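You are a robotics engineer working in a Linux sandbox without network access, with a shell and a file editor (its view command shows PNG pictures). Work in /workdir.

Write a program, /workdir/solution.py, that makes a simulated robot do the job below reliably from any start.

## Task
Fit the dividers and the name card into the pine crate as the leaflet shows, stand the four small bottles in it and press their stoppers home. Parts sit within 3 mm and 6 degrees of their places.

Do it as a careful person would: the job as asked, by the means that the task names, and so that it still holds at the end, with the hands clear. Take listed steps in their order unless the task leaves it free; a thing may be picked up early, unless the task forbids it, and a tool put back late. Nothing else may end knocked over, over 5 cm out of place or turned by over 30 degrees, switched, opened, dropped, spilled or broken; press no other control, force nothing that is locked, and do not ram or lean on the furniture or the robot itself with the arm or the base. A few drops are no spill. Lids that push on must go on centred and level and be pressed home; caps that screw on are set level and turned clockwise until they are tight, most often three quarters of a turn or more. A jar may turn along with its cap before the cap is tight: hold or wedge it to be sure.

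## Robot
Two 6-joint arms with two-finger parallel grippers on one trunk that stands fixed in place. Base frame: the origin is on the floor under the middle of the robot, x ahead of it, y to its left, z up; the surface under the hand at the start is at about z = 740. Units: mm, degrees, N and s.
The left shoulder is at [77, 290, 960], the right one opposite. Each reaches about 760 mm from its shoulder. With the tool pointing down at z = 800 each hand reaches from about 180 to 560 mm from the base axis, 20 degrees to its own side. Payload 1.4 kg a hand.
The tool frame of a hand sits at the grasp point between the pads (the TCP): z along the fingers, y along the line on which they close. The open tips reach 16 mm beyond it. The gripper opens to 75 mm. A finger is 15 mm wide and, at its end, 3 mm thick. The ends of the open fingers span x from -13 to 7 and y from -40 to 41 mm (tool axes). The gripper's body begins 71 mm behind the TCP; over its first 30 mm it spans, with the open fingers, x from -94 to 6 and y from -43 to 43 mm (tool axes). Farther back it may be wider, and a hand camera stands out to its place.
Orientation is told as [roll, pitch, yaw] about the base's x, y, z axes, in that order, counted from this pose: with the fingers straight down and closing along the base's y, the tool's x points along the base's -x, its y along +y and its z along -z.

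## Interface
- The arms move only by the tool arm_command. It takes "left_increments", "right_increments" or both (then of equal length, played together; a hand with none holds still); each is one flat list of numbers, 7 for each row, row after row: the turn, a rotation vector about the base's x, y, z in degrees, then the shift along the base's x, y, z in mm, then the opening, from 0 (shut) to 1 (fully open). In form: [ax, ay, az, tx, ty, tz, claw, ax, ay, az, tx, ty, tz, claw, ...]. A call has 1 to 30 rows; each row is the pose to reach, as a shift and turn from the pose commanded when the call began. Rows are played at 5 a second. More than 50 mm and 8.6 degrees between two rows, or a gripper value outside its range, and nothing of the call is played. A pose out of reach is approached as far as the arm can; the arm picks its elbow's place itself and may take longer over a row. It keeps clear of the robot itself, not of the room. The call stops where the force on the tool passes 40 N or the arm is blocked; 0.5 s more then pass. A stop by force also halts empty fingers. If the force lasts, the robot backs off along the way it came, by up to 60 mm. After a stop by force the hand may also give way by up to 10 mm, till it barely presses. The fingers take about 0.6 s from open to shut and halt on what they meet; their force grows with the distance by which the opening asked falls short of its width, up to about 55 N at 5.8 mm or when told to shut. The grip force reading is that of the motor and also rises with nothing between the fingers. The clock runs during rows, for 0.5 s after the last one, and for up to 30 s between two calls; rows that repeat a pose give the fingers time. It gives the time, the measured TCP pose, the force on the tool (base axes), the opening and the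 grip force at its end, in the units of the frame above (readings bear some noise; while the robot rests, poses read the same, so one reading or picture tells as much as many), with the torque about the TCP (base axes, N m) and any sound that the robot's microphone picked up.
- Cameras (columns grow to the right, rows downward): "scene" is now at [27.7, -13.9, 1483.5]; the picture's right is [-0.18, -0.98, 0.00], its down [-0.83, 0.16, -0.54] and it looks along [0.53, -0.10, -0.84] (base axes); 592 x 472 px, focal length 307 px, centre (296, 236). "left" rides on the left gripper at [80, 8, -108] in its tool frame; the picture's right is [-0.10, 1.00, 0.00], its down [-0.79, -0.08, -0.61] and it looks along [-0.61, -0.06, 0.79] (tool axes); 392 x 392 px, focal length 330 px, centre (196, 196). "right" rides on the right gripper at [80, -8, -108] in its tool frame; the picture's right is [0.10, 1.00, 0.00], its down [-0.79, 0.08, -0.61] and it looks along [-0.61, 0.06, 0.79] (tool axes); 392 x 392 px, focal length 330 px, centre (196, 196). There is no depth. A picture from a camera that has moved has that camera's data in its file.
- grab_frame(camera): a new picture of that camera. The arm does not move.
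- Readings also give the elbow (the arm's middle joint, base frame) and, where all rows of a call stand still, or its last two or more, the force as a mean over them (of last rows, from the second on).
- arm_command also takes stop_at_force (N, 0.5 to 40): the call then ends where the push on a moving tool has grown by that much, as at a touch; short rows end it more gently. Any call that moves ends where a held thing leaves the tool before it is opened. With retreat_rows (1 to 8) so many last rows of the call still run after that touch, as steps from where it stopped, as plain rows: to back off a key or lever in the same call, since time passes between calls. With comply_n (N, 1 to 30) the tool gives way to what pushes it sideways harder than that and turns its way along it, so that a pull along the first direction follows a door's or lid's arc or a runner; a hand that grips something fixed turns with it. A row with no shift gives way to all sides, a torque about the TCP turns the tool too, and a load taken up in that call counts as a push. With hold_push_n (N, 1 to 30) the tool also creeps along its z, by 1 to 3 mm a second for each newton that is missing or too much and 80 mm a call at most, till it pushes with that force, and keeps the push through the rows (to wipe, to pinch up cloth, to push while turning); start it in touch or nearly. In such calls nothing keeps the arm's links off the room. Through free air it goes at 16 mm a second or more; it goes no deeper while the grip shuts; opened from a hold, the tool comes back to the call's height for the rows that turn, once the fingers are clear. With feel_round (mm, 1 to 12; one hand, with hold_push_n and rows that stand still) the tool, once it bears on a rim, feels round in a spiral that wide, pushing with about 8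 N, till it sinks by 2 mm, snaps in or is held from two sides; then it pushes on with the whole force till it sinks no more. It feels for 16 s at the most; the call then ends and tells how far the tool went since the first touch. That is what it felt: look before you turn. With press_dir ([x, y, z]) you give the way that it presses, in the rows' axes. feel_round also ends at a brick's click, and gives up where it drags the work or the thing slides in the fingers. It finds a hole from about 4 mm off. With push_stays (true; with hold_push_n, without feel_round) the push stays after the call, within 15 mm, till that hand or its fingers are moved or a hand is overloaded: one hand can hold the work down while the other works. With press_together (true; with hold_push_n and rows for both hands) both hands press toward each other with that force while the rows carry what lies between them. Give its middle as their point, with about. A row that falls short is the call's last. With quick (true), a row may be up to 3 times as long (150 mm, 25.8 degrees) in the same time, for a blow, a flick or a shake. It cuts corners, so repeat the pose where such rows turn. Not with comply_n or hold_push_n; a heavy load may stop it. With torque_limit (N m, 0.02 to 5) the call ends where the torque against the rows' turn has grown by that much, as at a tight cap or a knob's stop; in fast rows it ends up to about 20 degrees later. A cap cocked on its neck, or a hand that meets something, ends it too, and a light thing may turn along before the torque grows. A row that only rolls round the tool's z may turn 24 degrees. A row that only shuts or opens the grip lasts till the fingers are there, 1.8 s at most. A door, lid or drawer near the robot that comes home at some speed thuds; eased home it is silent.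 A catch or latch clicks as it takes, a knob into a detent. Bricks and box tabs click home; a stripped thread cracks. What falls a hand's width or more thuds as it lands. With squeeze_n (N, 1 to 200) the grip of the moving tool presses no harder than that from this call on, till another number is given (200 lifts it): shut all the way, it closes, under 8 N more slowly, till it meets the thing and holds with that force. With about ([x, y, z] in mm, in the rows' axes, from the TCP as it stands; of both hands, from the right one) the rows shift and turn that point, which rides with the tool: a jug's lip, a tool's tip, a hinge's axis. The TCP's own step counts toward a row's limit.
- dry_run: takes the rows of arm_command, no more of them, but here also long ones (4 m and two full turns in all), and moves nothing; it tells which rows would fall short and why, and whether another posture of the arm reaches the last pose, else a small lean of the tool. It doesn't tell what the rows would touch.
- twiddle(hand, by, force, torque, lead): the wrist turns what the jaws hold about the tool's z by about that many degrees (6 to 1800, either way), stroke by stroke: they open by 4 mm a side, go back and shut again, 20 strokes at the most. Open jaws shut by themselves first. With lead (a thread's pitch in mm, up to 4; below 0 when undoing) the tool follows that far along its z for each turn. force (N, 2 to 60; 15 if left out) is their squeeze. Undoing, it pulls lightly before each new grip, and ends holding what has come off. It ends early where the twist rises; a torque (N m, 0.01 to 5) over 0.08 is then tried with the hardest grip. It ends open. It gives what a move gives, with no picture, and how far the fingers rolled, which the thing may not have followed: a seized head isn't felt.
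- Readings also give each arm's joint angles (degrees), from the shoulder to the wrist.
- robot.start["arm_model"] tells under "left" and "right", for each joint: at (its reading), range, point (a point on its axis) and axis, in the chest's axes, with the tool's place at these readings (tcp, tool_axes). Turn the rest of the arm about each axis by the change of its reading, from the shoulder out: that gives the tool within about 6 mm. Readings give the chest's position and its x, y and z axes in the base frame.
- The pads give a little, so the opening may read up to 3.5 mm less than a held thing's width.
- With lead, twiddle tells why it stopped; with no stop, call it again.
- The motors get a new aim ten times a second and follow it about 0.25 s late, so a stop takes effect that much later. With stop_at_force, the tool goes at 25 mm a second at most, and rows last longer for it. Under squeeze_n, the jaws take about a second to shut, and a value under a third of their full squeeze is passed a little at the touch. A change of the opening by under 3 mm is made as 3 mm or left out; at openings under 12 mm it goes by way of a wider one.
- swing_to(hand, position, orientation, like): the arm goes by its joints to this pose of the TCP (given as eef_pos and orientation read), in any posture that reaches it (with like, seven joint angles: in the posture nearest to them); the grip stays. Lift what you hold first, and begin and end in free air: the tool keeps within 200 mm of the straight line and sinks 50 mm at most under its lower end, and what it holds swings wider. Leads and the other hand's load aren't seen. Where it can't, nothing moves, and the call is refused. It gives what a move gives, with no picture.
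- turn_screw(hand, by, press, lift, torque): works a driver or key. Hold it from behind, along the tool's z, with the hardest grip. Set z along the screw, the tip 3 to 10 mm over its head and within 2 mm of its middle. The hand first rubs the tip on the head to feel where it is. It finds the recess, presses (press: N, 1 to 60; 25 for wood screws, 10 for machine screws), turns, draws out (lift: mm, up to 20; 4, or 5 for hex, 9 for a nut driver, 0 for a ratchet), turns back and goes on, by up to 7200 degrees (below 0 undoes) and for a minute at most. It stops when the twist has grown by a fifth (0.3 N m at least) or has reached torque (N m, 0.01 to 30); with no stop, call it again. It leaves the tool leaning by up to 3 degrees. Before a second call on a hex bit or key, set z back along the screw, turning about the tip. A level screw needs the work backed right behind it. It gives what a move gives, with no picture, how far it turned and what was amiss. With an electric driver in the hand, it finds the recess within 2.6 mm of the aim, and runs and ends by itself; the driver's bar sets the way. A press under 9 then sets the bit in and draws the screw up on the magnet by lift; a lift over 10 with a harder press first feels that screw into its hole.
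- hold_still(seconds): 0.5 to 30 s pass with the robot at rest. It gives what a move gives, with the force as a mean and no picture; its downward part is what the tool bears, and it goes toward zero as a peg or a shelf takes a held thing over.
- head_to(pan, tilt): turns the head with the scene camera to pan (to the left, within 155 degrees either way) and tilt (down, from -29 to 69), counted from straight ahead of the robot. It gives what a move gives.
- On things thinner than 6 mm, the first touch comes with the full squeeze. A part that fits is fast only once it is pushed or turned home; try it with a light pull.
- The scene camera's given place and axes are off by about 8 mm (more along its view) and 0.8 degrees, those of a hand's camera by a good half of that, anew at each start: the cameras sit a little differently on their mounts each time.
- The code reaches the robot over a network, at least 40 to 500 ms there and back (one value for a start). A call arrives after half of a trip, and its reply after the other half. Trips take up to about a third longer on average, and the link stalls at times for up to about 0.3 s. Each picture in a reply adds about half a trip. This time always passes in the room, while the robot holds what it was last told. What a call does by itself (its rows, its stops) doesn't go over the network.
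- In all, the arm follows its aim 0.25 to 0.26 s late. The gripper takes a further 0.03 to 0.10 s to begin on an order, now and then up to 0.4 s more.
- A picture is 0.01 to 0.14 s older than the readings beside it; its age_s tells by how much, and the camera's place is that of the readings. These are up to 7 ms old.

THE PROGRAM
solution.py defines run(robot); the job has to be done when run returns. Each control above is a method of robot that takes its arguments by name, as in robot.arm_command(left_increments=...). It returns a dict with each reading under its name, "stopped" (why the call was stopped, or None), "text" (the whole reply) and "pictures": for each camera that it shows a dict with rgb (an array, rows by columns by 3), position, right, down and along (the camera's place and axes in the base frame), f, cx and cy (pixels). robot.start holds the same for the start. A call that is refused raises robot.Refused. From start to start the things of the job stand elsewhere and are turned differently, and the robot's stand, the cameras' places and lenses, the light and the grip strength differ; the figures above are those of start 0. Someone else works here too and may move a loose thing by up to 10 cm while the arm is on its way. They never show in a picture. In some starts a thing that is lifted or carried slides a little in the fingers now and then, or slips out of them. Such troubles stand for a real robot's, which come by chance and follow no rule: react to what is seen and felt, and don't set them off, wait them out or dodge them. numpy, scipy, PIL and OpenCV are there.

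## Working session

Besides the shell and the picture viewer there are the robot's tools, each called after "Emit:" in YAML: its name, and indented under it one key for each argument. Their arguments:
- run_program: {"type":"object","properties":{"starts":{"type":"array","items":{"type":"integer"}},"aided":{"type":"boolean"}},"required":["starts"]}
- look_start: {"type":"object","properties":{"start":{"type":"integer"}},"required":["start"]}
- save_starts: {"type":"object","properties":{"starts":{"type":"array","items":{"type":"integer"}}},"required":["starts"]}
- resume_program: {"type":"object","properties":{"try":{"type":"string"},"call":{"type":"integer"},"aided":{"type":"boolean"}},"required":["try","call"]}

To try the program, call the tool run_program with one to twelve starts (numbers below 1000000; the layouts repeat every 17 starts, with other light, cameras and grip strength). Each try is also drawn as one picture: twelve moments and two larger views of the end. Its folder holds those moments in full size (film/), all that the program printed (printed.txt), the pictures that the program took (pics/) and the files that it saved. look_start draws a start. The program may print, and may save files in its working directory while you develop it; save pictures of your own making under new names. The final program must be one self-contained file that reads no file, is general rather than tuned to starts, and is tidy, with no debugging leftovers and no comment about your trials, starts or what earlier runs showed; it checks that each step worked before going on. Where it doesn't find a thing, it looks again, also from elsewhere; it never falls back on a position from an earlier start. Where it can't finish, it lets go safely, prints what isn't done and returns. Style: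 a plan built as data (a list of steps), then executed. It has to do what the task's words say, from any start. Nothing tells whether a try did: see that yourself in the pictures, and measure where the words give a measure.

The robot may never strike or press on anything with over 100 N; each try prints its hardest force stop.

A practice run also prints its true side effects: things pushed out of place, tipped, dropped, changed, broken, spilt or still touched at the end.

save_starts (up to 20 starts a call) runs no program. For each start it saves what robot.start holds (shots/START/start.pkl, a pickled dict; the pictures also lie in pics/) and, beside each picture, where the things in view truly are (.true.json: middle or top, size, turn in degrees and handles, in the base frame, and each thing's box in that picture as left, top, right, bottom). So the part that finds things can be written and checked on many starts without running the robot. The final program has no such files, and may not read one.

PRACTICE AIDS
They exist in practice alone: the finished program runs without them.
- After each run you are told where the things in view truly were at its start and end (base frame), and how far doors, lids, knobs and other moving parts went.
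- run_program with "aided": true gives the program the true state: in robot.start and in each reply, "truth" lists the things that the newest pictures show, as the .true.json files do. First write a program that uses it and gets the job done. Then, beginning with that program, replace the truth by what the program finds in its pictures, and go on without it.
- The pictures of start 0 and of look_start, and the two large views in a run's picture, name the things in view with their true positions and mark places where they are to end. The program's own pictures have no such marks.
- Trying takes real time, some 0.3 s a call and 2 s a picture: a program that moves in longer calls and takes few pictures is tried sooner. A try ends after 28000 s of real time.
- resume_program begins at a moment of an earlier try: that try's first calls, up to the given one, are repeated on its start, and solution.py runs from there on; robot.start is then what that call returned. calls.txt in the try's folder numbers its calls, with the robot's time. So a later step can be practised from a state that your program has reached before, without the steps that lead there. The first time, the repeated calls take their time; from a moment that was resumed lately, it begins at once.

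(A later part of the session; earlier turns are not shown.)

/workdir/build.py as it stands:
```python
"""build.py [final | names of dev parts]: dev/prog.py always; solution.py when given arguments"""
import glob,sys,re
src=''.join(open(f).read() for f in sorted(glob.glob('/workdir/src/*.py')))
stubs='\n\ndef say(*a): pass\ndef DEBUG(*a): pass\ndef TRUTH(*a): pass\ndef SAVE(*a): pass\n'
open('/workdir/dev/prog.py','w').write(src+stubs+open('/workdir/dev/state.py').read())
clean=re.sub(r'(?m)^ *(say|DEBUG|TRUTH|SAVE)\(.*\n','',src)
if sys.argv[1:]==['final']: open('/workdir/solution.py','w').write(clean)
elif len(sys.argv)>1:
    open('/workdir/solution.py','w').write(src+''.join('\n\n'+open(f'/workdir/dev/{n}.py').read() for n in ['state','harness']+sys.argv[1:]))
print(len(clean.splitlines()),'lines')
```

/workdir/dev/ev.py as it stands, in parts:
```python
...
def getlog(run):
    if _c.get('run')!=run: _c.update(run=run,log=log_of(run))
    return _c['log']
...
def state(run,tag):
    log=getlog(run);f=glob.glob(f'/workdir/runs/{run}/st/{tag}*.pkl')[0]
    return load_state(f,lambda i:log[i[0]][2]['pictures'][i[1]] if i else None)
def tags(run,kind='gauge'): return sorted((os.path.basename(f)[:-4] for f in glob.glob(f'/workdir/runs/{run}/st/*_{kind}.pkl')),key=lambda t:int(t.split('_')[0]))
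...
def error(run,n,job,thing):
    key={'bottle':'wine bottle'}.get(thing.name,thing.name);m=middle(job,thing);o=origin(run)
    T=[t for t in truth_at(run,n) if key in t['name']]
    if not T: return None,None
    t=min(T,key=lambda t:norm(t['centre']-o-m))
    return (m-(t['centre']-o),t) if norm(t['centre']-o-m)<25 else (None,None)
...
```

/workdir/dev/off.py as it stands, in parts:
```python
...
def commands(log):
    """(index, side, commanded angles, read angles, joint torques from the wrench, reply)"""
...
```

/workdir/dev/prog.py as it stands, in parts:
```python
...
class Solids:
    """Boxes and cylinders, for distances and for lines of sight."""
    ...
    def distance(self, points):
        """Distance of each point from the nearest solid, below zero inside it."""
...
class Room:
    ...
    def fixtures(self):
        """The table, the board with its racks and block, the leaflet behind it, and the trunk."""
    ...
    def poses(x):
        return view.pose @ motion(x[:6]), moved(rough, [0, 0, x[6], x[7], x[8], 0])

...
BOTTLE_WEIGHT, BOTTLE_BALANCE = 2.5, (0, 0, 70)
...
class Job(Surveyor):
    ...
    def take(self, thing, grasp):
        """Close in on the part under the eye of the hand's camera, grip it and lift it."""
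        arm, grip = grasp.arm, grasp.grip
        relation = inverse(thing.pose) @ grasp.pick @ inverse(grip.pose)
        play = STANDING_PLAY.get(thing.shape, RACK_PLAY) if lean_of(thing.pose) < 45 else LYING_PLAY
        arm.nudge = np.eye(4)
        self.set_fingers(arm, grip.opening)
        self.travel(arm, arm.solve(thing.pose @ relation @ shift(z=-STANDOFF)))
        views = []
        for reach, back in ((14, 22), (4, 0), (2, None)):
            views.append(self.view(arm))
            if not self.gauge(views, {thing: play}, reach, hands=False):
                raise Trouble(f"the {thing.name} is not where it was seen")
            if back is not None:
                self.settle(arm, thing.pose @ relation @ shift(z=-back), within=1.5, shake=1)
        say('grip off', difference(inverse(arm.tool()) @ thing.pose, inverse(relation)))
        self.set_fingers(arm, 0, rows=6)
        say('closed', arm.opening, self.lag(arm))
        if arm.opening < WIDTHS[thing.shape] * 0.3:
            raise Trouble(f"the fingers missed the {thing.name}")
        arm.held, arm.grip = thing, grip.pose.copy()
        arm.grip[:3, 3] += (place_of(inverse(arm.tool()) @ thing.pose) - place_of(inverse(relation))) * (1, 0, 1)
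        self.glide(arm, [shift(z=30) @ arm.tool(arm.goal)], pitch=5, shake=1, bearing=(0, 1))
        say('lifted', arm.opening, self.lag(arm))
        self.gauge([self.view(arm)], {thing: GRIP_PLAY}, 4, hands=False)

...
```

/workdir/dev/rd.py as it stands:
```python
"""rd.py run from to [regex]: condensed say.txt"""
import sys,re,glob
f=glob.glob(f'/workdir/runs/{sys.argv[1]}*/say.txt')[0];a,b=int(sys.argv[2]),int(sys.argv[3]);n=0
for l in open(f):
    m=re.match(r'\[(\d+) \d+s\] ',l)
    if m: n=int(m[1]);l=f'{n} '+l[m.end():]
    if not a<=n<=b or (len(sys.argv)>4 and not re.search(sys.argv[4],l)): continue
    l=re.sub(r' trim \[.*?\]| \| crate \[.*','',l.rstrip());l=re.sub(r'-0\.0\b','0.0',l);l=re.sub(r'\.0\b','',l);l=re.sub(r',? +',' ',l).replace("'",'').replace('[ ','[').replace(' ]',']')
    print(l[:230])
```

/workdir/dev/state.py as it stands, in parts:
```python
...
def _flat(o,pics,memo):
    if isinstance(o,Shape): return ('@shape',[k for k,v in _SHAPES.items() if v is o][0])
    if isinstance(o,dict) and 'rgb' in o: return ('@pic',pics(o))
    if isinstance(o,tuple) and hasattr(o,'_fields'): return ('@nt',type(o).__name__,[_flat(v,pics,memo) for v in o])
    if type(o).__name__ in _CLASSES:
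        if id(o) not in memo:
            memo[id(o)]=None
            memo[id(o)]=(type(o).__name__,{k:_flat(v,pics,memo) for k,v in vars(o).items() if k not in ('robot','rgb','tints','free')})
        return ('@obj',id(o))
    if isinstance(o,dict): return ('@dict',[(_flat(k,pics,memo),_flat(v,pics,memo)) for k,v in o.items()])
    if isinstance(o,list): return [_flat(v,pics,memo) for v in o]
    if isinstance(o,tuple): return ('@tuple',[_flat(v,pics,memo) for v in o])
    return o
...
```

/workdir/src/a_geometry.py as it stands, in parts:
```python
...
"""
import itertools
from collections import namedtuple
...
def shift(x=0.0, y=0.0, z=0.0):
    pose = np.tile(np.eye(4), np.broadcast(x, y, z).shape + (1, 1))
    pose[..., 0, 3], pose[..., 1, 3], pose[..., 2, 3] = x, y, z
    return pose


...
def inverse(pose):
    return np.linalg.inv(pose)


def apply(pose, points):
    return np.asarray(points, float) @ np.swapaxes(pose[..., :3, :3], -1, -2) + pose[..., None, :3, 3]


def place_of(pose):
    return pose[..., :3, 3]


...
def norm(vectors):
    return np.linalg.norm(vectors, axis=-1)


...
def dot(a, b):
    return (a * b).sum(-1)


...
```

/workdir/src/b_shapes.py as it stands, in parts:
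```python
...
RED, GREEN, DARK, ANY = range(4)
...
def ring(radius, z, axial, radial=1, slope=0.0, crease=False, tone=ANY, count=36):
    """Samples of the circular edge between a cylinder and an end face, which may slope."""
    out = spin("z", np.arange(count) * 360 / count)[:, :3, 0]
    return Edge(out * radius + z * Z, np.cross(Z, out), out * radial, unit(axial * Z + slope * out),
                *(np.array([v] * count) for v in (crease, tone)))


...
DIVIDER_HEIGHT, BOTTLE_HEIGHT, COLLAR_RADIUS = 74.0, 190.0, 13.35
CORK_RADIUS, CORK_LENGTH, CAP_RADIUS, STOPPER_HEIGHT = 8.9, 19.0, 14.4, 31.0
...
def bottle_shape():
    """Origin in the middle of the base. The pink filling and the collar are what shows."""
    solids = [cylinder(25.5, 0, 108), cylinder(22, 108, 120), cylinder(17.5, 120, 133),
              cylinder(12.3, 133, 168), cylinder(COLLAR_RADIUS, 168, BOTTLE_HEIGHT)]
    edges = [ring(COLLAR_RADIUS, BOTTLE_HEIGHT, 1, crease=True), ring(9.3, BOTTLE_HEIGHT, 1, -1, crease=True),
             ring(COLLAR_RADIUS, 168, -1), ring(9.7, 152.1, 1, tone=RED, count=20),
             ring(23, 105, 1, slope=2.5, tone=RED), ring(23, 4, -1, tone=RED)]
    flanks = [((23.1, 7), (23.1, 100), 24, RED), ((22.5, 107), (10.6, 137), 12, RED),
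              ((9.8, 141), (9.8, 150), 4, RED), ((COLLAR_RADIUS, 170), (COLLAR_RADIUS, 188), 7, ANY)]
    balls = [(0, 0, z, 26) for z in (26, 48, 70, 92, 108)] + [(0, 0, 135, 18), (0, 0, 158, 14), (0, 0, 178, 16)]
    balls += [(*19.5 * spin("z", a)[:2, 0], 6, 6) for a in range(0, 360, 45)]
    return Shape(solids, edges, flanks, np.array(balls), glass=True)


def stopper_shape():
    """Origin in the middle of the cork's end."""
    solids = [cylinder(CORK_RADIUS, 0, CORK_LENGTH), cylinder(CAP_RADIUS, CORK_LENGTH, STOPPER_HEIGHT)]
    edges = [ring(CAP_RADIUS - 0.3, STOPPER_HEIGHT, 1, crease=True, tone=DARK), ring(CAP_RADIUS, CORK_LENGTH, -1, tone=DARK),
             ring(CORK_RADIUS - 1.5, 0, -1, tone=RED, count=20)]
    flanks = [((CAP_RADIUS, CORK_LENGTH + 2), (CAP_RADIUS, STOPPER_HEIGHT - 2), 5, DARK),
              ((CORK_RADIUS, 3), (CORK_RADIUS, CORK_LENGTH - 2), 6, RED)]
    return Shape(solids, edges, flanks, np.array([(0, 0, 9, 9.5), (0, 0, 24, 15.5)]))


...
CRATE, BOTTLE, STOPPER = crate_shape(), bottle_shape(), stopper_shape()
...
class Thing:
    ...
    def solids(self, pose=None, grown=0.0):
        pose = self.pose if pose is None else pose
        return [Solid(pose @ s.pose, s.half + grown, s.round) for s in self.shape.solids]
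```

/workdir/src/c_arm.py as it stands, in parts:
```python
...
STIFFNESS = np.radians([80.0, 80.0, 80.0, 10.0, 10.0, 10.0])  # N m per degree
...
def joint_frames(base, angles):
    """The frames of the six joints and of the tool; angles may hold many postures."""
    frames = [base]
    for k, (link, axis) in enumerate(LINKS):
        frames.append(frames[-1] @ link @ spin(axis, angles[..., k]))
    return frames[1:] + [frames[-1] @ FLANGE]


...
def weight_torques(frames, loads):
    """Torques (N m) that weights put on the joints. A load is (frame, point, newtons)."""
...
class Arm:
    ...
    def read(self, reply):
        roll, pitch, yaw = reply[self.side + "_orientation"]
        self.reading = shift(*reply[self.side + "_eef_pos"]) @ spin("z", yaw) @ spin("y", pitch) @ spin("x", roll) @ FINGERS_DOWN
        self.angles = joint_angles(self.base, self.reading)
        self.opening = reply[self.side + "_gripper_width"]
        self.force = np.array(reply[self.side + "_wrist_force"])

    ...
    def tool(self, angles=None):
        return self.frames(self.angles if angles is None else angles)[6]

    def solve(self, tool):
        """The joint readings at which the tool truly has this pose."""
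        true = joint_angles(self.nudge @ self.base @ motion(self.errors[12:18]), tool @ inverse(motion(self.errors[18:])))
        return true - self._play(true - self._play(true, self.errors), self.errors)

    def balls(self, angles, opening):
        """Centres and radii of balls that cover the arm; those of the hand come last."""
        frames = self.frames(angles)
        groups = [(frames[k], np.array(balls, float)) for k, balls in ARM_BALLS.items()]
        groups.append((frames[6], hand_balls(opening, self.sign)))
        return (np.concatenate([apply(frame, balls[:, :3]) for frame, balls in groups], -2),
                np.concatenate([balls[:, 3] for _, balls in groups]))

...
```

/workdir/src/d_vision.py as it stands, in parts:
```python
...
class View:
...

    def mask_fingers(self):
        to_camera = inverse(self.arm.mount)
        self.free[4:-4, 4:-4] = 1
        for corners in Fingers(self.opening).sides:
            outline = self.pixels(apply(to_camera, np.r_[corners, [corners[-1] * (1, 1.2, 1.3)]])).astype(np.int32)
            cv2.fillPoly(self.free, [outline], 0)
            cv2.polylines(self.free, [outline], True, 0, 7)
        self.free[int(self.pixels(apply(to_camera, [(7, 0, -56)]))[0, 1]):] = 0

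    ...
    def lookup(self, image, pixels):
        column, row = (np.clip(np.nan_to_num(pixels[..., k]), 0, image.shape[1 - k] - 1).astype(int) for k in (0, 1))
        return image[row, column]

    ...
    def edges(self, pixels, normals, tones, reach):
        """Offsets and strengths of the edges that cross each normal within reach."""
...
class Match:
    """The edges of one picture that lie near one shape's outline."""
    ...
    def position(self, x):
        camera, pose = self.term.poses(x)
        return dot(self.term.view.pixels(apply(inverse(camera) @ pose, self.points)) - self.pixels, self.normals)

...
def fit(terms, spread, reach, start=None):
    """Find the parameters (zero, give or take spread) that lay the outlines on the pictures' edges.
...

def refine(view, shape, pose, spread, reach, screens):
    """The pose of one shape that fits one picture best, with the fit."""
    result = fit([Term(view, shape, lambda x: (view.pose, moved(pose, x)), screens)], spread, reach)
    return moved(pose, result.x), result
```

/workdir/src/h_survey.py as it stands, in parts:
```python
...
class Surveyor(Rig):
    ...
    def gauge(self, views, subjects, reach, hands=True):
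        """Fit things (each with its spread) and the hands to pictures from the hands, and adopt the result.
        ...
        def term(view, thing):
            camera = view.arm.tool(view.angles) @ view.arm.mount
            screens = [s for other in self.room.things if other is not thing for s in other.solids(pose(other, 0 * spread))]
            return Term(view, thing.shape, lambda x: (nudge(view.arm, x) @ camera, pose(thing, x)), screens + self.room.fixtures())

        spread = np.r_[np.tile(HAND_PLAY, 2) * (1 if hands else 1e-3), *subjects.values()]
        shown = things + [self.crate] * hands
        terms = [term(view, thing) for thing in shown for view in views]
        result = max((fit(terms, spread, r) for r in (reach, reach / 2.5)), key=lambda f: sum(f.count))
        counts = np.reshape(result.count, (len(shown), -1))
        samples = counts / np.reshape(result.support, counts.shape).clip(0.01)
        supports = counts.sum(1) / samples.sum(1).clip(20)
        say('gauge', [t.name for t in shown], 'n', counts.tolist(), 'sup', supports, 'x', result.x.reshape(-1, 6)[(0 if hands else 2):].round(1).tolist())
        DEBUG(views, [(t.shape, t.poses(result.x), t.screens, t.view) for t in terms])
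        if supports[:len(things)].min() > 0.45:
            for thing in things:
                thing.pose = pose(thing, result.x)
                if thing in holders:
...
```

```bash
cd /workdir; python3 - <<'E'
def sub(f,a,b):
    s=open(f).read(); assert a in s,(f,a); open(f,'w').write(s.replace(a,b))
f='src/d_vision.py'
sub(f,'''def refine(view''','''def snap(terms, spread, reach):
    """Parameters that shift each outline, by up to reach mm, to where the picture's edges run along it."""
    x = np.zeros(len(spread))
    information, pull = np.eye(len(x)), np.zeros(len(x))
    for term in terms:
        view, match = term.view, Match(term, x, 0)
        if len(match.points) < 10:
            continue
        camera, pose = term.poses(x)
        pixels = min(reach * view.focal / np.median(norm(apply(inverse(camera) @ pose, match.points))), 45)
        steps = np.arange(-int(pixels), int(pixels) + 1.0)
        shifts = np.stack(np.meshgrid(steps, steps), -1).reshape(-1, 2)
        doubled = np.c_[match.normals[:, 0] ** 2 - match.normals[:, 1] ** 2, 2 * match.normals.prod(1)]
        scores = dot(view.lookup(view.grain, match.pixels + shifts[:, None]), doubled).mean(1)
        best = np.argmax(scores * (1 - 0.15 * norm(shifts) / pixels))
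        slope = np.array([match.position(step) - match.position(x) for step in 0.01 * np.diag(spread)]).T / 0.01
        information += max(scores[best], 0) ** 2 * slope.T @ slope
        pull += max(scores[best], 0) ** 2 * slope.T @ match.normals @ shifts[best]
    return np.linalg.solve(information, pull) * spread


def refine(view''')
sub(f,'''    def mask_fingers(self):''','''    @functools.cached_property
    def grain(self):
        """For each pixel the direction across its edge, as a vector of twice the angle that is long on clear edges."""
        down, right = np.gradient(np.log(cv2.GaussianBlur(self.rgb, (0, 0), 0.9)), axis=(0, 1))
        strength = dot(right, right) + dot(down, down) + 0.025 ** 2
        return np.dstack([dot(right, right) - dot(down, down), 2 * dot(right, down)]) / strength[..., None]

    def mask_fingers(self):''')
sub('src/a_geometry.py','import itertools','import functools\nimport itertools')
f='src/h_survey.py'
sub(f,"""        result = max((fit(terms, spread, r) for r in (reach, reach / 2.5)), key=lambda f: sum(f.count))
""","""        result = max(fit(terms, spread, reach / 2), fit(terms, spread, 1.6, snap(terms, spread, reach)), key=lambda f: sum(f.count))
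""")
f='src/b_shapes.py'
sub(f,"ring(9.3, BOTTLE_HEIGHT, 1, -1, crease=True)","ring(9.4, BOTTLE_HEIGHT, 1, -1)")
sub(f,"""flanks = [((23.1, 7), (23.1, 100), 24, RED), ((22.5, 107), (10.6, 137), 12, RED),""","""flanks = [((23.1, 7), (23.1, 22), 7, RED), ((23.1, 78), (23.1, 100), 10, RED), ((22.65, 107), (10.75, 137), 12, RED),""")
sub(f,"ring(CORK_RADIUS - 1.5, 0,","ring(CORK_RADIUS - 1.8, 0,")
sub('dev/state.py',"'tints','free')","'tints','free','grain')")
E
python3 build.py; cd dev; cat > t24.py <<'E'
# standing bottles after release, with the floor as a constraint
from ev import *
for run in sys.argv[1:]:
    line=''
    for tag in tags(run):
        job,views,subjects,reach,hands=state(run,tag);n=int(tag.split('_')[0]);th=list(subjects)[0]
        if th.shape is BOTTLE and hands and th.seated:
            p=place_of(th.pose);th.pose=shift(p[0],p[1],job.crate.pose[2,3]+8)
            ok=job.gauge(views,{th:(.1,.1,.1,3,3,.1)},5);e,t=error(run,n,job,th);line+=f' {n}'+'!'*(not ok)+(':(%.1f %.1f %.1f)'%tuple(e) if e is not None else '?')
    print(run,line)
E
R="009_start37 009_start39 009_start41 009_start46"; python3 t24.py $R; python3 ev.py stopper 009_start46
```

```text
1579 lines
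009_start37  198:(-1.1 0.4 -0.0) 237:(-1.5 -0.7 -0.0) 277:(-0.3 -2.4 0.0) 317:(0.6 -1.5 -0.0)
009_start39  215:(-0.7 -0.1 0.0) 269:(-1.7 6.2 -0.0) 324:(0.2 1.3 -0.0) 366:(-0.8 -0.4 0.0)
009_start41  219:(0.1 0.4 -0.0)
009_start46  201:(-0.6 -0.3 -0.0) 255:(0.3 -0.2 -0.0) 297:(-0.5 -0.7 0.0) 345:(-0.2 -0.3 0.0)
009_start46 
 363:(0.7 0.7 -1.3) 368:(1.0 0.6 -1.3) 373:(1.5 0.7 -1.1) 377:(1.0 0.7 -1.2) 380:(0.7 1.1 -0.6) 385:(0.9 1.6 -0.6)z946 403:(1.4 1.6 -0.9)z945 418:(-0.1 -0.3 -0.8) 423:(-0.4 -0.9 -0.4) 428:(0.0 -0.8 0.3) 433:(-0.7 -1.4 0.4) 437:(-0.9 -1.3 -0.9) 442:(-0.5 -1.4 0.2) 446:(0.3 -1.2 -0.7) 449:(-0.3 -0.8 -0.0) 453:(-0.5 -0.2 -0.7) 456:(-0.6 -1.2 0.1) 460:(-0.9 -1.5 -0.7)
```

```bash
cd /workdir; python3 - <<'E'
import cv2,numpy as np
a=[cv2.imread(f'runs/009_start39/dbg/269.jpg'),cv2.imread('runs/009_start37/dbg/277.jpg')]
cv2.imwrite('v/s.png',np.vstack([i[:620] for i in a]))
E
```

```text
(no output)
```

View /workdir/v/s.png

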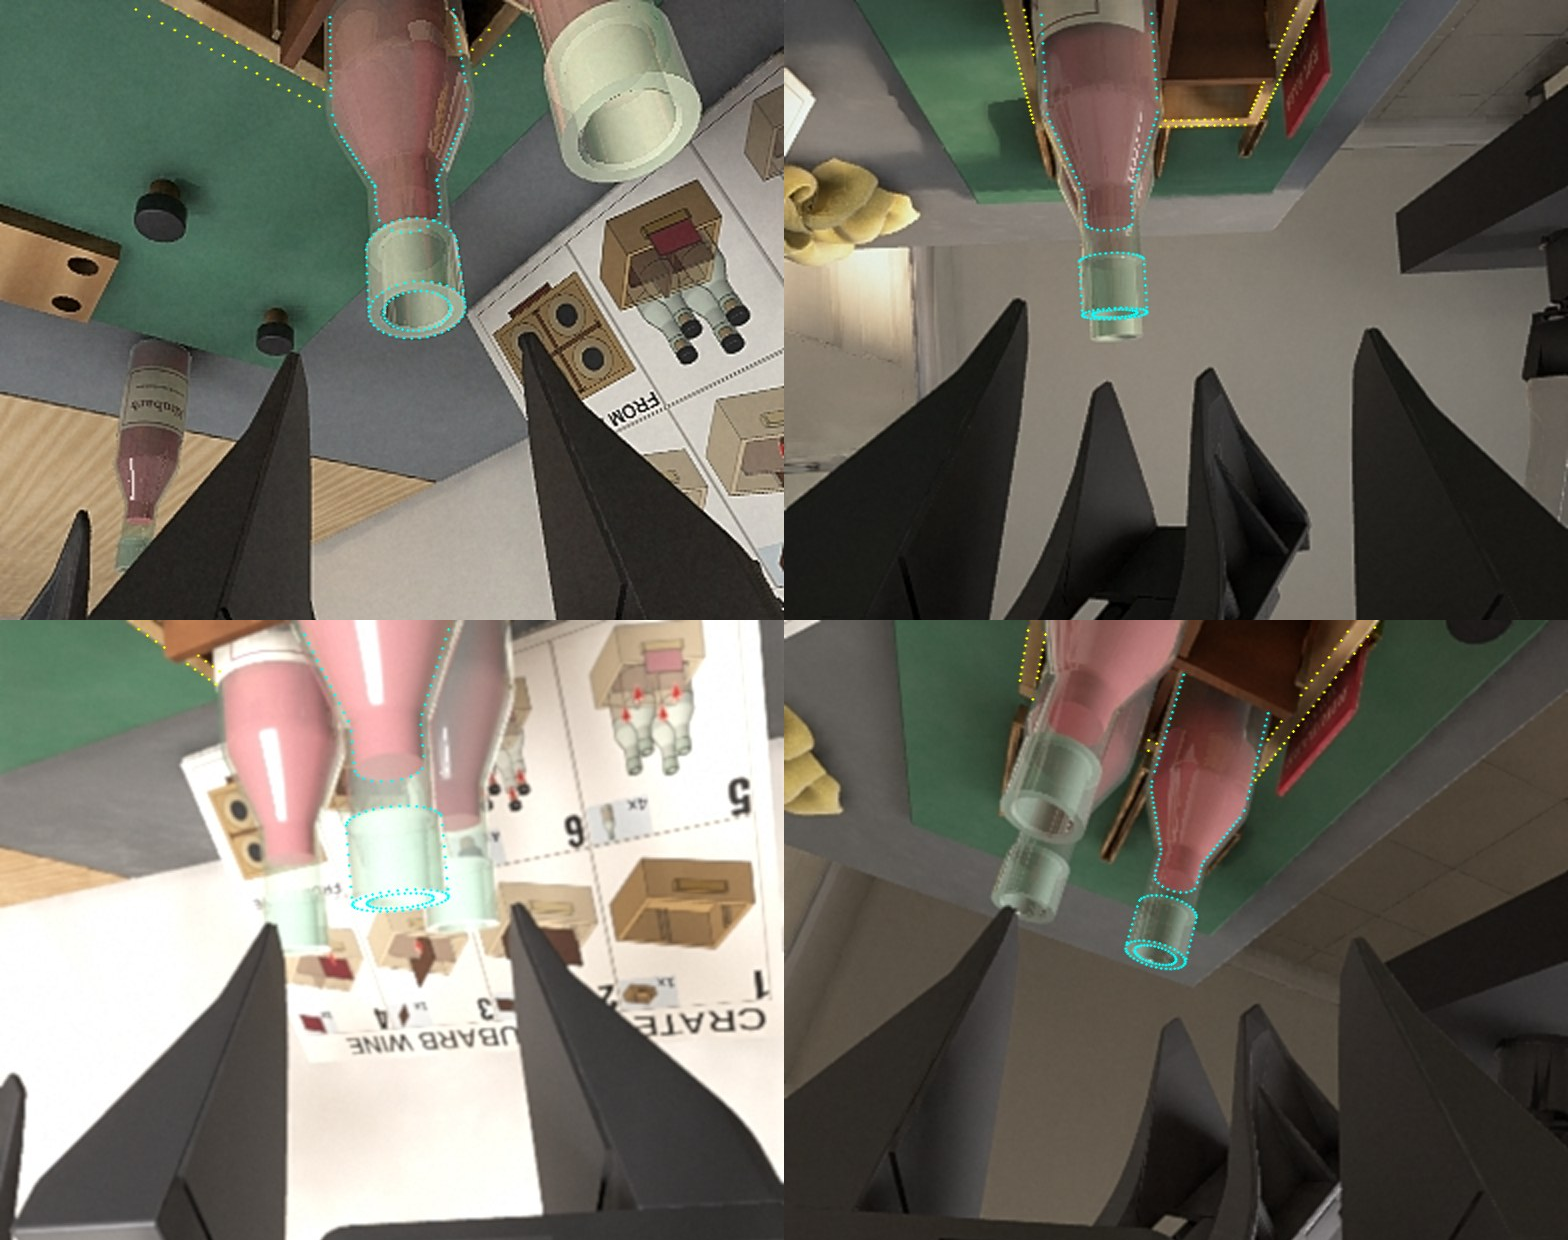

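```bash
cd /workdir/dev; cat > t25.py <<'E'
from ev import *
for run in ('009_start37','009_start39','009_start41','009_start46'):
    log=getlog(run);C={(i,h):(c,q) for i,h,c,q,tau,o in commands(log)};W=[];line='';res=[]
    for tag in tags(run):
        job,views,subjects,reach,hands=state(run,tag);n=int(tag.split('_')[0]);th=list(subjects)[0]
        for a in job.arms:
            if a.held and (n-2,a.side) in C and hands and reach==3:
                c,q=C[n-2,a.side]
                if th.shape is BOTTLE and place_of(a.tool()@a.grip)[2]>749+84:
                    u=weight_torques(joint_frames(a.base,q),[(6,apply(a.grip,[BOTTLE_BALANCE])[0],1)])/STIFFNESS
                    W.append((u,q-c))
                    if f'{a.side[0]}{q[2]/5:.0f}' not in line: line+=f' [{n} {a.side[0]}{q[2]/5:.0f} q={q.round().astype(int)}]'
    U,D=np.array(W).transpose(1,0,2);w=(U*D).sum()/(U*U).sum()
    print(run,'weight %.2f'%w,'per joint',(U*D).sum(0)/((U*U).sum(0)+1e-9),'rms',(D-w*U).std(0),'mean',(D-w*U).mean(0));print(line)
    seen={}
    for i,(n,k,o) in enumerate(log):
        if o.get('heard'): print(i,o['heard'],end='; ')
    print()
job,views,subjects,reach,hands=state('009_start37','331_g');print([v.angles for v in views],job.arms[0].goal)
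E
python3 t25.py; cd ..; for r in 37 39 41 46; do python3 dev/rd.py 009_start$r 0 999 'grip off' | tr '\n' ' ' | sed 's/grip off//g'; echo; done; python3 dev/rd.py 009_start39 405 425 press | cut -c1-70; python3 dev/rd.py 009_start46 385 405 press | cut -c1-70
```

```text
009_start37 weight 2.78 per joint [0.   3.79 3.53 2.51 2.95 2.37] rms [0.09 0.09 0.1  0.26 0.18 0.05] mean [-0.04  0.3   0.2  -0.26  0.02 -0.04]
 [170 l-2 q=[-18  14 -10  54  -2   3]] [219 l-4 q=[-26  23 -22  58  -7  14]] [259 l7 q=[-21 -19  33  20   0   1]] [299 l1 q=[-40   3   7  45  28 -40]]
365 snap; 419 snap; 485 snap; 545 snap; 
009_start39 weight 3.52 per joint [ 0.    4.52  0.84  3.62  3.09 -3.39] rms [0.06 0.34 0.67 0.33 0.11 0.1 ] mean [ 0.02  0.33 -0.61  0.02  0.06  0.12]
 [194 l-4 q=[-24  24 -22  61   1   3]] [236 l-8 q=[-32  34 -38  68  -4  15]] [296 r-12 q=[ 55  48 -60  65 -15  19]] [343 r-10 q=[ 49  41 -51  71  -9  15]]
415 snap; 468 snap; 522 snap; 572 snap; 
009_start41 weight 3.52 per joint [0.   4.41 3.22 3.27 2.32 3.46] rms [0.09 0.33 0.7  0.4  0.13 0.05] mean [-0.02  0.32 -0.1  -0.14  0.03  0.03]
 [186 l-9 q=[-22  38 -44  69   2   0]] [191 l-8 q=[-22  37 -42  68   2   0]] [239 r-10 q=[ 38  44 -48  52   2  -3]] [244 r-9 q=[ 38  43 -47  50   2  -3]]

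009_start46 weight 3.45 per joint [ 0.    3.67  3.69  3.33  3.8  -4.72] rms [0.03 0.1  0.27 0.21 0.07 0.07] mean [-0.01  0.08  0.06 -0.08  0.03  0.17]
 [178 l-3 q=[-16  21 -15  48   2  -3]] [222 l-7 q=[-19  34 -35  62 -23  39]] [276 l-1 q=[-19  12  -5  52   4  -5]] [317 r-9 q=[ 49  43 -47  53 -12  16]] [327 r-10 q=[ 49  43 -48  53 -12  16]]
393 snap; 
[array([-51.4 ,  13.27,  33.71,  32.22,  22.83, -78.09]), array([-48.26,  18.16,  36.61,  23.25,  22.56, -74.94]), array([-46.83,  21.3 ,  37.58,  17.47,  22.43, -72.68])] [-46.36  21.29  37.98  17.71  22.33 -72.75]
34  [0.59 -0.18 -0.23 -0.1 0.73 0.72] 77  [0.54 0.05 -0.42 0.17 -0.91 -0.36] 118  [-0.02 -0.16 0.14 -0.37 0.13 0.42] 158  [0.08 -0.53 0.02 -2.42 -0.08 0.97] 207  [-0.02 -0.39 -0.22 -1.19 -0.25 0.05] 246  [0.05 -0.09 -0.12 -0.03 -0.73 0.45] 286  [-0.04 -0.16 -0.06 -0.85 0.28 1.45] 331  [-1.03 0.36 -0.09 1.7 5.63 -2.67] 383  [0.04 -0.51 -0.08 -0.97 0.22 -0.22] 438  [-0.38 -0.7 0.06 -1.16 1.12 -1.11] 503  [-0.29 0.06 -0.09 0.09 -0.01 0.42] 
34  [0.12 0.26 -0.08 -0.54 -0.81 -0.29] 86  [-0.19 -0.12 -0.07 -0.11 0.7 0.42] 137  [0.52 -0.06 -0.24 0.23 -0.46 0.26] 182  [0.1 0.02 -0.03 -0.18 -0.48 0.53] 223  [-0.23 -0.12 -0.03 -0.34 0.1 0.47] 276  [0.08 -0.35 -0.21 -1.33 -0.25 0.43] 331  [-0.06 -0.15 0.06 -0.62 -0.21 -0.27] 378  [-0.19 0.13 -0.02 0.24 0.54 0.8] 432  [-0.02 -0.02 -0.03 0.65 1.16 2.07] 486  [0.02 -0.82 -0.22 -0.08 -1.02 1.16] 538  [0.27 -0.12 -0.25 -0.22 -0.29 -0.29] 
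34  [-0.12 0.45 0.05 -0.52 -0.32 -1.29] 89  [-0.03 0.04 0.01 -0.9 0.63 0.36] 131  [0.05 -0.09 0.16 0.14 -0.34 0.82] 174  [-0.26 -0.3 0.03 -1.4 0.5 0.81] 226  [0.14 0.33 -0.28 -0.61 -0.45 1.31] 
35  [0.35 -0.03 0. -0.76 -0.98 0.18] 78  [0.43 0.08 -0.38 0.44 -0.46 0.3] 119  [0.15 -0.12 0.01 0.59 0.08 -0.71] 166  [0.15 -0.35 -0.24 -1.05 -0.07 -0.08] 210  [0.17 0.16 -0.36 0.66 -0.43 -0.16] 264  [-0.07 0.07 -0.04 -0.32 -0.67 -0.58] 304  [0.36 -0.48 -0.32 -2.25 -0.96 2.05] 356  [-0.4 -0.69 0.06 -1.37 0.53 0.02] 411  [-0.03 -0.49 -0.06 -1.22 1.36 -1.29] 
411 press 3 sunk 0 lag [0.03 -1.08 1.06] F [-2. 0.3 1.7] extra [0. 0.9
412 press 6 sunk 0 lag [-0.23 -0.88 0.69] F [-1.3 0.6 5.5] extra [0. 1
413 press 10 sunk 0 lag [-0.7 -1.46 -0.39] F [2. -0.7 10.2] extra [0. 
414 press 14 sunk -0.9 lag [-1.64 -0.86 -0.61] F [0.2 0.5 13.4] extra 
415 press 18 sunk -2 lag [-2.98 -0.97 -1.84] F [1.8 -0.7 18.3] extra [
416 press 22 sunk -4.3 lag [-4.86 -0.21 -1.97] F [0.7 -0.4 21.] extra 
417 press 26 sunk -6.8 lag [-5.4 -0.75 -4.52] F [1.1 -0.3 25.1] extra 
418 press 30 sunk -11.8 lag [-5.48 -1. -0.81] F [1.5 -0.5 32.2] extra 
419 press 32 sunk -13.1 lag [-5.6 -1.11 0.11] F [1.6 -0.4 32.7] extra 
420 press 32 sunk -13.5 lag [-5.5 -1.11 0.4] F [1.5 -0.1 33.6] extra [
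390 press 3 sunk 0 lag [0.45 0.25 1.87] F [1.9 -1.4 4.2] extra [0. 0.9
391 press 6 sunk 0 lag [-0.48 -0.15 0.79] F [-1.2 0.7 6.4] extra [0. 1
392 press 10 sunk 0 lag [-0.44 -0.14 -0.01] F [0.8 -0.7 9.7] extra [0.
393 press 14 sunk -0.5 lag [-1.77 -0.12 -1.56] F [-0.5 -0.5 12.6] extr
394 press 18 sunk -2.6 lag [-2.74 -0.05 -0.67] F [1.5 1.2 18.2] extra 
395 press 22 sunk -3.7 lag [-4.54 0.18 -2.35] F [-0.5 -0.1 21.9] extra
396 press 26 sunk -6.6 lag [-5. 0.58 -4.58] F [0.2 0.1 24.9] extra [0.
397 press 30 sunk -11.7 lag [-4.96 -0.22 -1.01] F [-1.5 -0.3 29.2] ext
398 press 32 sunk -13.2 lag [-4.86 0.47 0.2] F [1.2 -0.7 33.7] extra [
399 press 32 sunk -13.5 lag [-4.63 0.37 0.49] F [0.9 1. 33.5] extra [0
```

```bash
cd /workdir; python3 - <<'E'
import cv2,numpy as np
a=cv2.imread(f'runs/009_start37/dbg/331.jpg');cv2.imwrite('v/s.png',cv2.resize(a,None,fx=.62,fy=.62,interpolation=cv2.INTER_AREA))
E
cd dev; python3 - <<'E'
from ev import *
log=getlog('009_start37')
for i,h,c,q,tau,o in commands(log):
    if 322<=i<=333: print(i,h,'cmd',c,'lag',q-c,o[h+'_wrist_force'])
job,views,*_=state('009_start37','331_g');a=job.arms[0];st=list(_[0])[0]
C,R=a.balls(a.angles,50)
for t in job.room.things:
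    d=Solids(t.solids()).distance(C)-R;k=d.argmin()
    if d[k]<30: print(t.name,d[k].round(1),k,apply(inverse(a.tool()),C[k:k+1]))
d=Solids(job.room.fixtures()).distance(C[3:])-R[3:];print(d.min(),d.argmin()+3)
E
```

```text
322 left cmd [-14.53   0.07  11.29  66.13   3.89 -44.94] lag [ 0.1   0.24 -0.09 -0.05 -0.26  0.13] [-1.8, 0.9, -1.7]
323 left cmd [-51.41  13.32  34.14  31.82  23.06 -78.24] lag [ 0.01 -0.05 -0.43  0.4  -0.23  0.15] [0.1, 0.4, 1.5]
325 left cmd [-48.25  18.09  36.63  23.22  22.59 -74.79] lag [ 0.07  0.18  0.11 -0.13 -0.15  0.16] [-0.1, -0.1, -0.2]
326 left cmd [-48.25  18.09  36.63  23.22  22.59 -74.79] lag [-0.01  0.06 -0.02  0.03 -0.03 -0.15] [-1.0, 2.4, 0.5]
328 left cmd [-46.36  21.29  37.98  17.71  22.33 -72.75] lag [-0.37 -0.15 -0.44  0.04 -0.11  0.18] [-1.6, 0.0, 0.9]
329 left cmd [-46.36  21.29  37.98  17.71  22.33 -72.75] lag [-0.36 -0.22 -0.17 -0.35 -0.05  0.19] [-1.3, -0.4, 0.5]
330 left cmd [-46.36  21.29  37.98  17.71  22.33 -72.75] lag [-0.47  0.01 -0.41 -0.24  0.09  0.07] [-0.3, -1.1, 0.1]
332 left cmd [-46.36  21.29  37.98  17.71  22.33 -72.75] lag [-0.46 -0.   -0.38 -0.3   0.07  0.18] [-1.7, -0.4, 0.8]
333 left cmd [-46.36  16.53  35.74  24.71  22.33 -72.75] lag [-0.01  0.43 -0.15 -0.03  0.08  0.21] [-0.6, 1.3, -0.5]
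crate 10.4 52 [[-35. -32. -26.]]
name card 20.4 63 [[-65.  39. -55.]]
bottle 8.2 64 [[-65. -39. -55.]]
stopper 21.1 50 [[  1.5 -29.5 -14. ]]
stopper 4.4 29 [[ 0.  26.5 13.2]]
15.746377764219005 31
```

View /workdir/v/s.png

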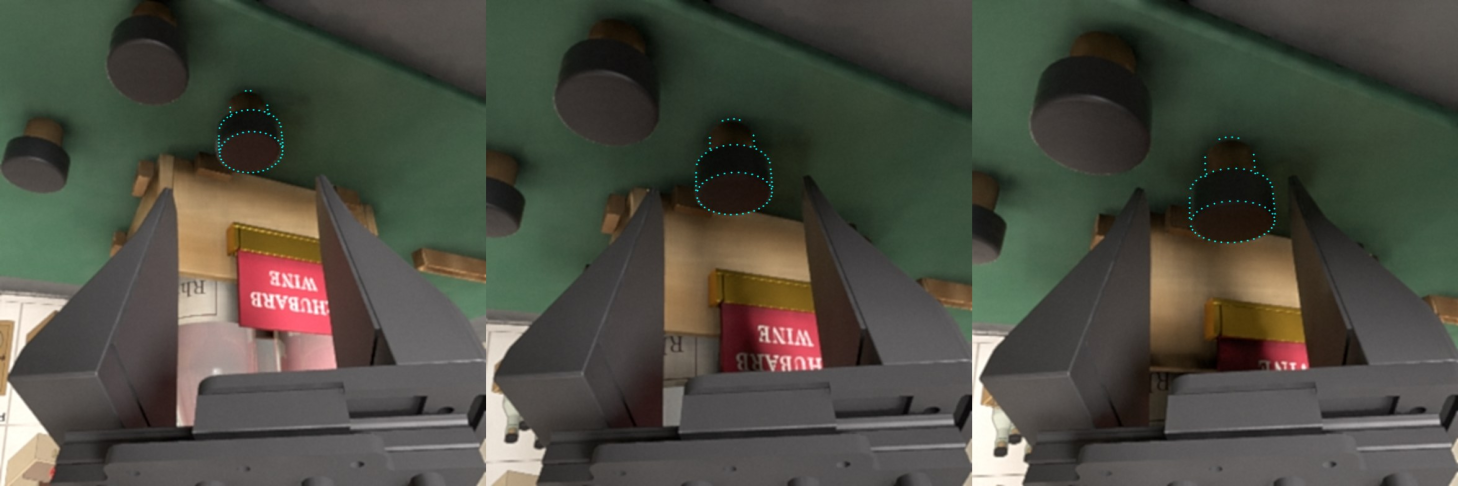

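```bash
cd /workdir && ls && ls src dev runs && wc -l src/*.py && cat build.py
```

```text
build.py
dev
k0.py
pics
runs
shots
solution.py
src
start0
tab.py
v
dev:
__pycache__
ba.py
cal.pkl
crop.py
ev.py
fing.pkl
fing.py
fit0.py
harness.py
kin.py
km.py
km2.py
km3.py
mock.py
mock0.py
off.py
ortho.py
ov.py
prog.py
rd.py
safe.py
sheet.py
state.py
t1.py
t10.py
t11.py
t12.py
t13.py
t14.py
t15.py
t16.py
t17.py
t18.py
t19.py
t2.py
t20.py
t21.py
t22.py
t23.py
t24.py
t25.py
t3.py
t4.py
t5.py
t6.py
t7.py
t8.py
t9.py
views.pkl
x_data.py
x_try.py

runs:
002_start1
003_start7
004_start7
005_start0
005_start12
005_start7
005_start9
006_start7
007_start17
007_start18
007_start19
007_start20
007_start21
007_start22
007_start23
007_start24
007_start25
008_start26
008_start27
008_start28
008_start29
008_start30
008_start31
008_start32
008_start33
009_start37
009_start39
009_start41
009_start46

src:
a_geometry.py
b_shapes.py
c_arm.py
d_vision.py
e1_room.py
e2_finding.py
f_rig.py
g_grasps.py
h_survey.py
i_job.py
j_plan.py
  157 src/a_geometry.py
  160 src/b_shapes.py
  148 src/c_arm.py
  204 src/d_vision.py
  157 src/e1_room.py
  181 src/e2_finding.py
  140 src/f_rig.py
  105 src/g_grasps.py
  151 src/h_survey.py
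  174 src/i_job.py
   18 src/j_plan.py
 1595 total
"""build.py [final | names of dev parts]: dev/prog.py always; solution.py when given arguments"""
import glob,sys,re
src=''.join(open(f).read() for f in sorted(glob.glob('/workdir/src/*.py')))
stubs='\n\ndef say(*a): pass\ndef DEBUG(*a): pass\ndef TRUTH(*a): pass\ndef SAVE(*a): pass\n'
open('/workdir/dev/prog.py','w').write(src+stubs+open('/workdir/dev/state.py').read())
clean=re.sub(r'(?m)^ *(say|DEBUG|TRUTH|SAVE)\(.*\n','',src)
if sys.argv[1:]==['final']: open('/workdir/solution.py','w').write(clean)
elif len(sys.argv)>1:
    open('/workdir/solution.py','w').write(src+''.join('\n\n'+open(f'/workdir/dev/{n}.py').read() for n in ['state','harness']+sys.argv[1:]))
print(len(clean.splitlines()),'lines')
```

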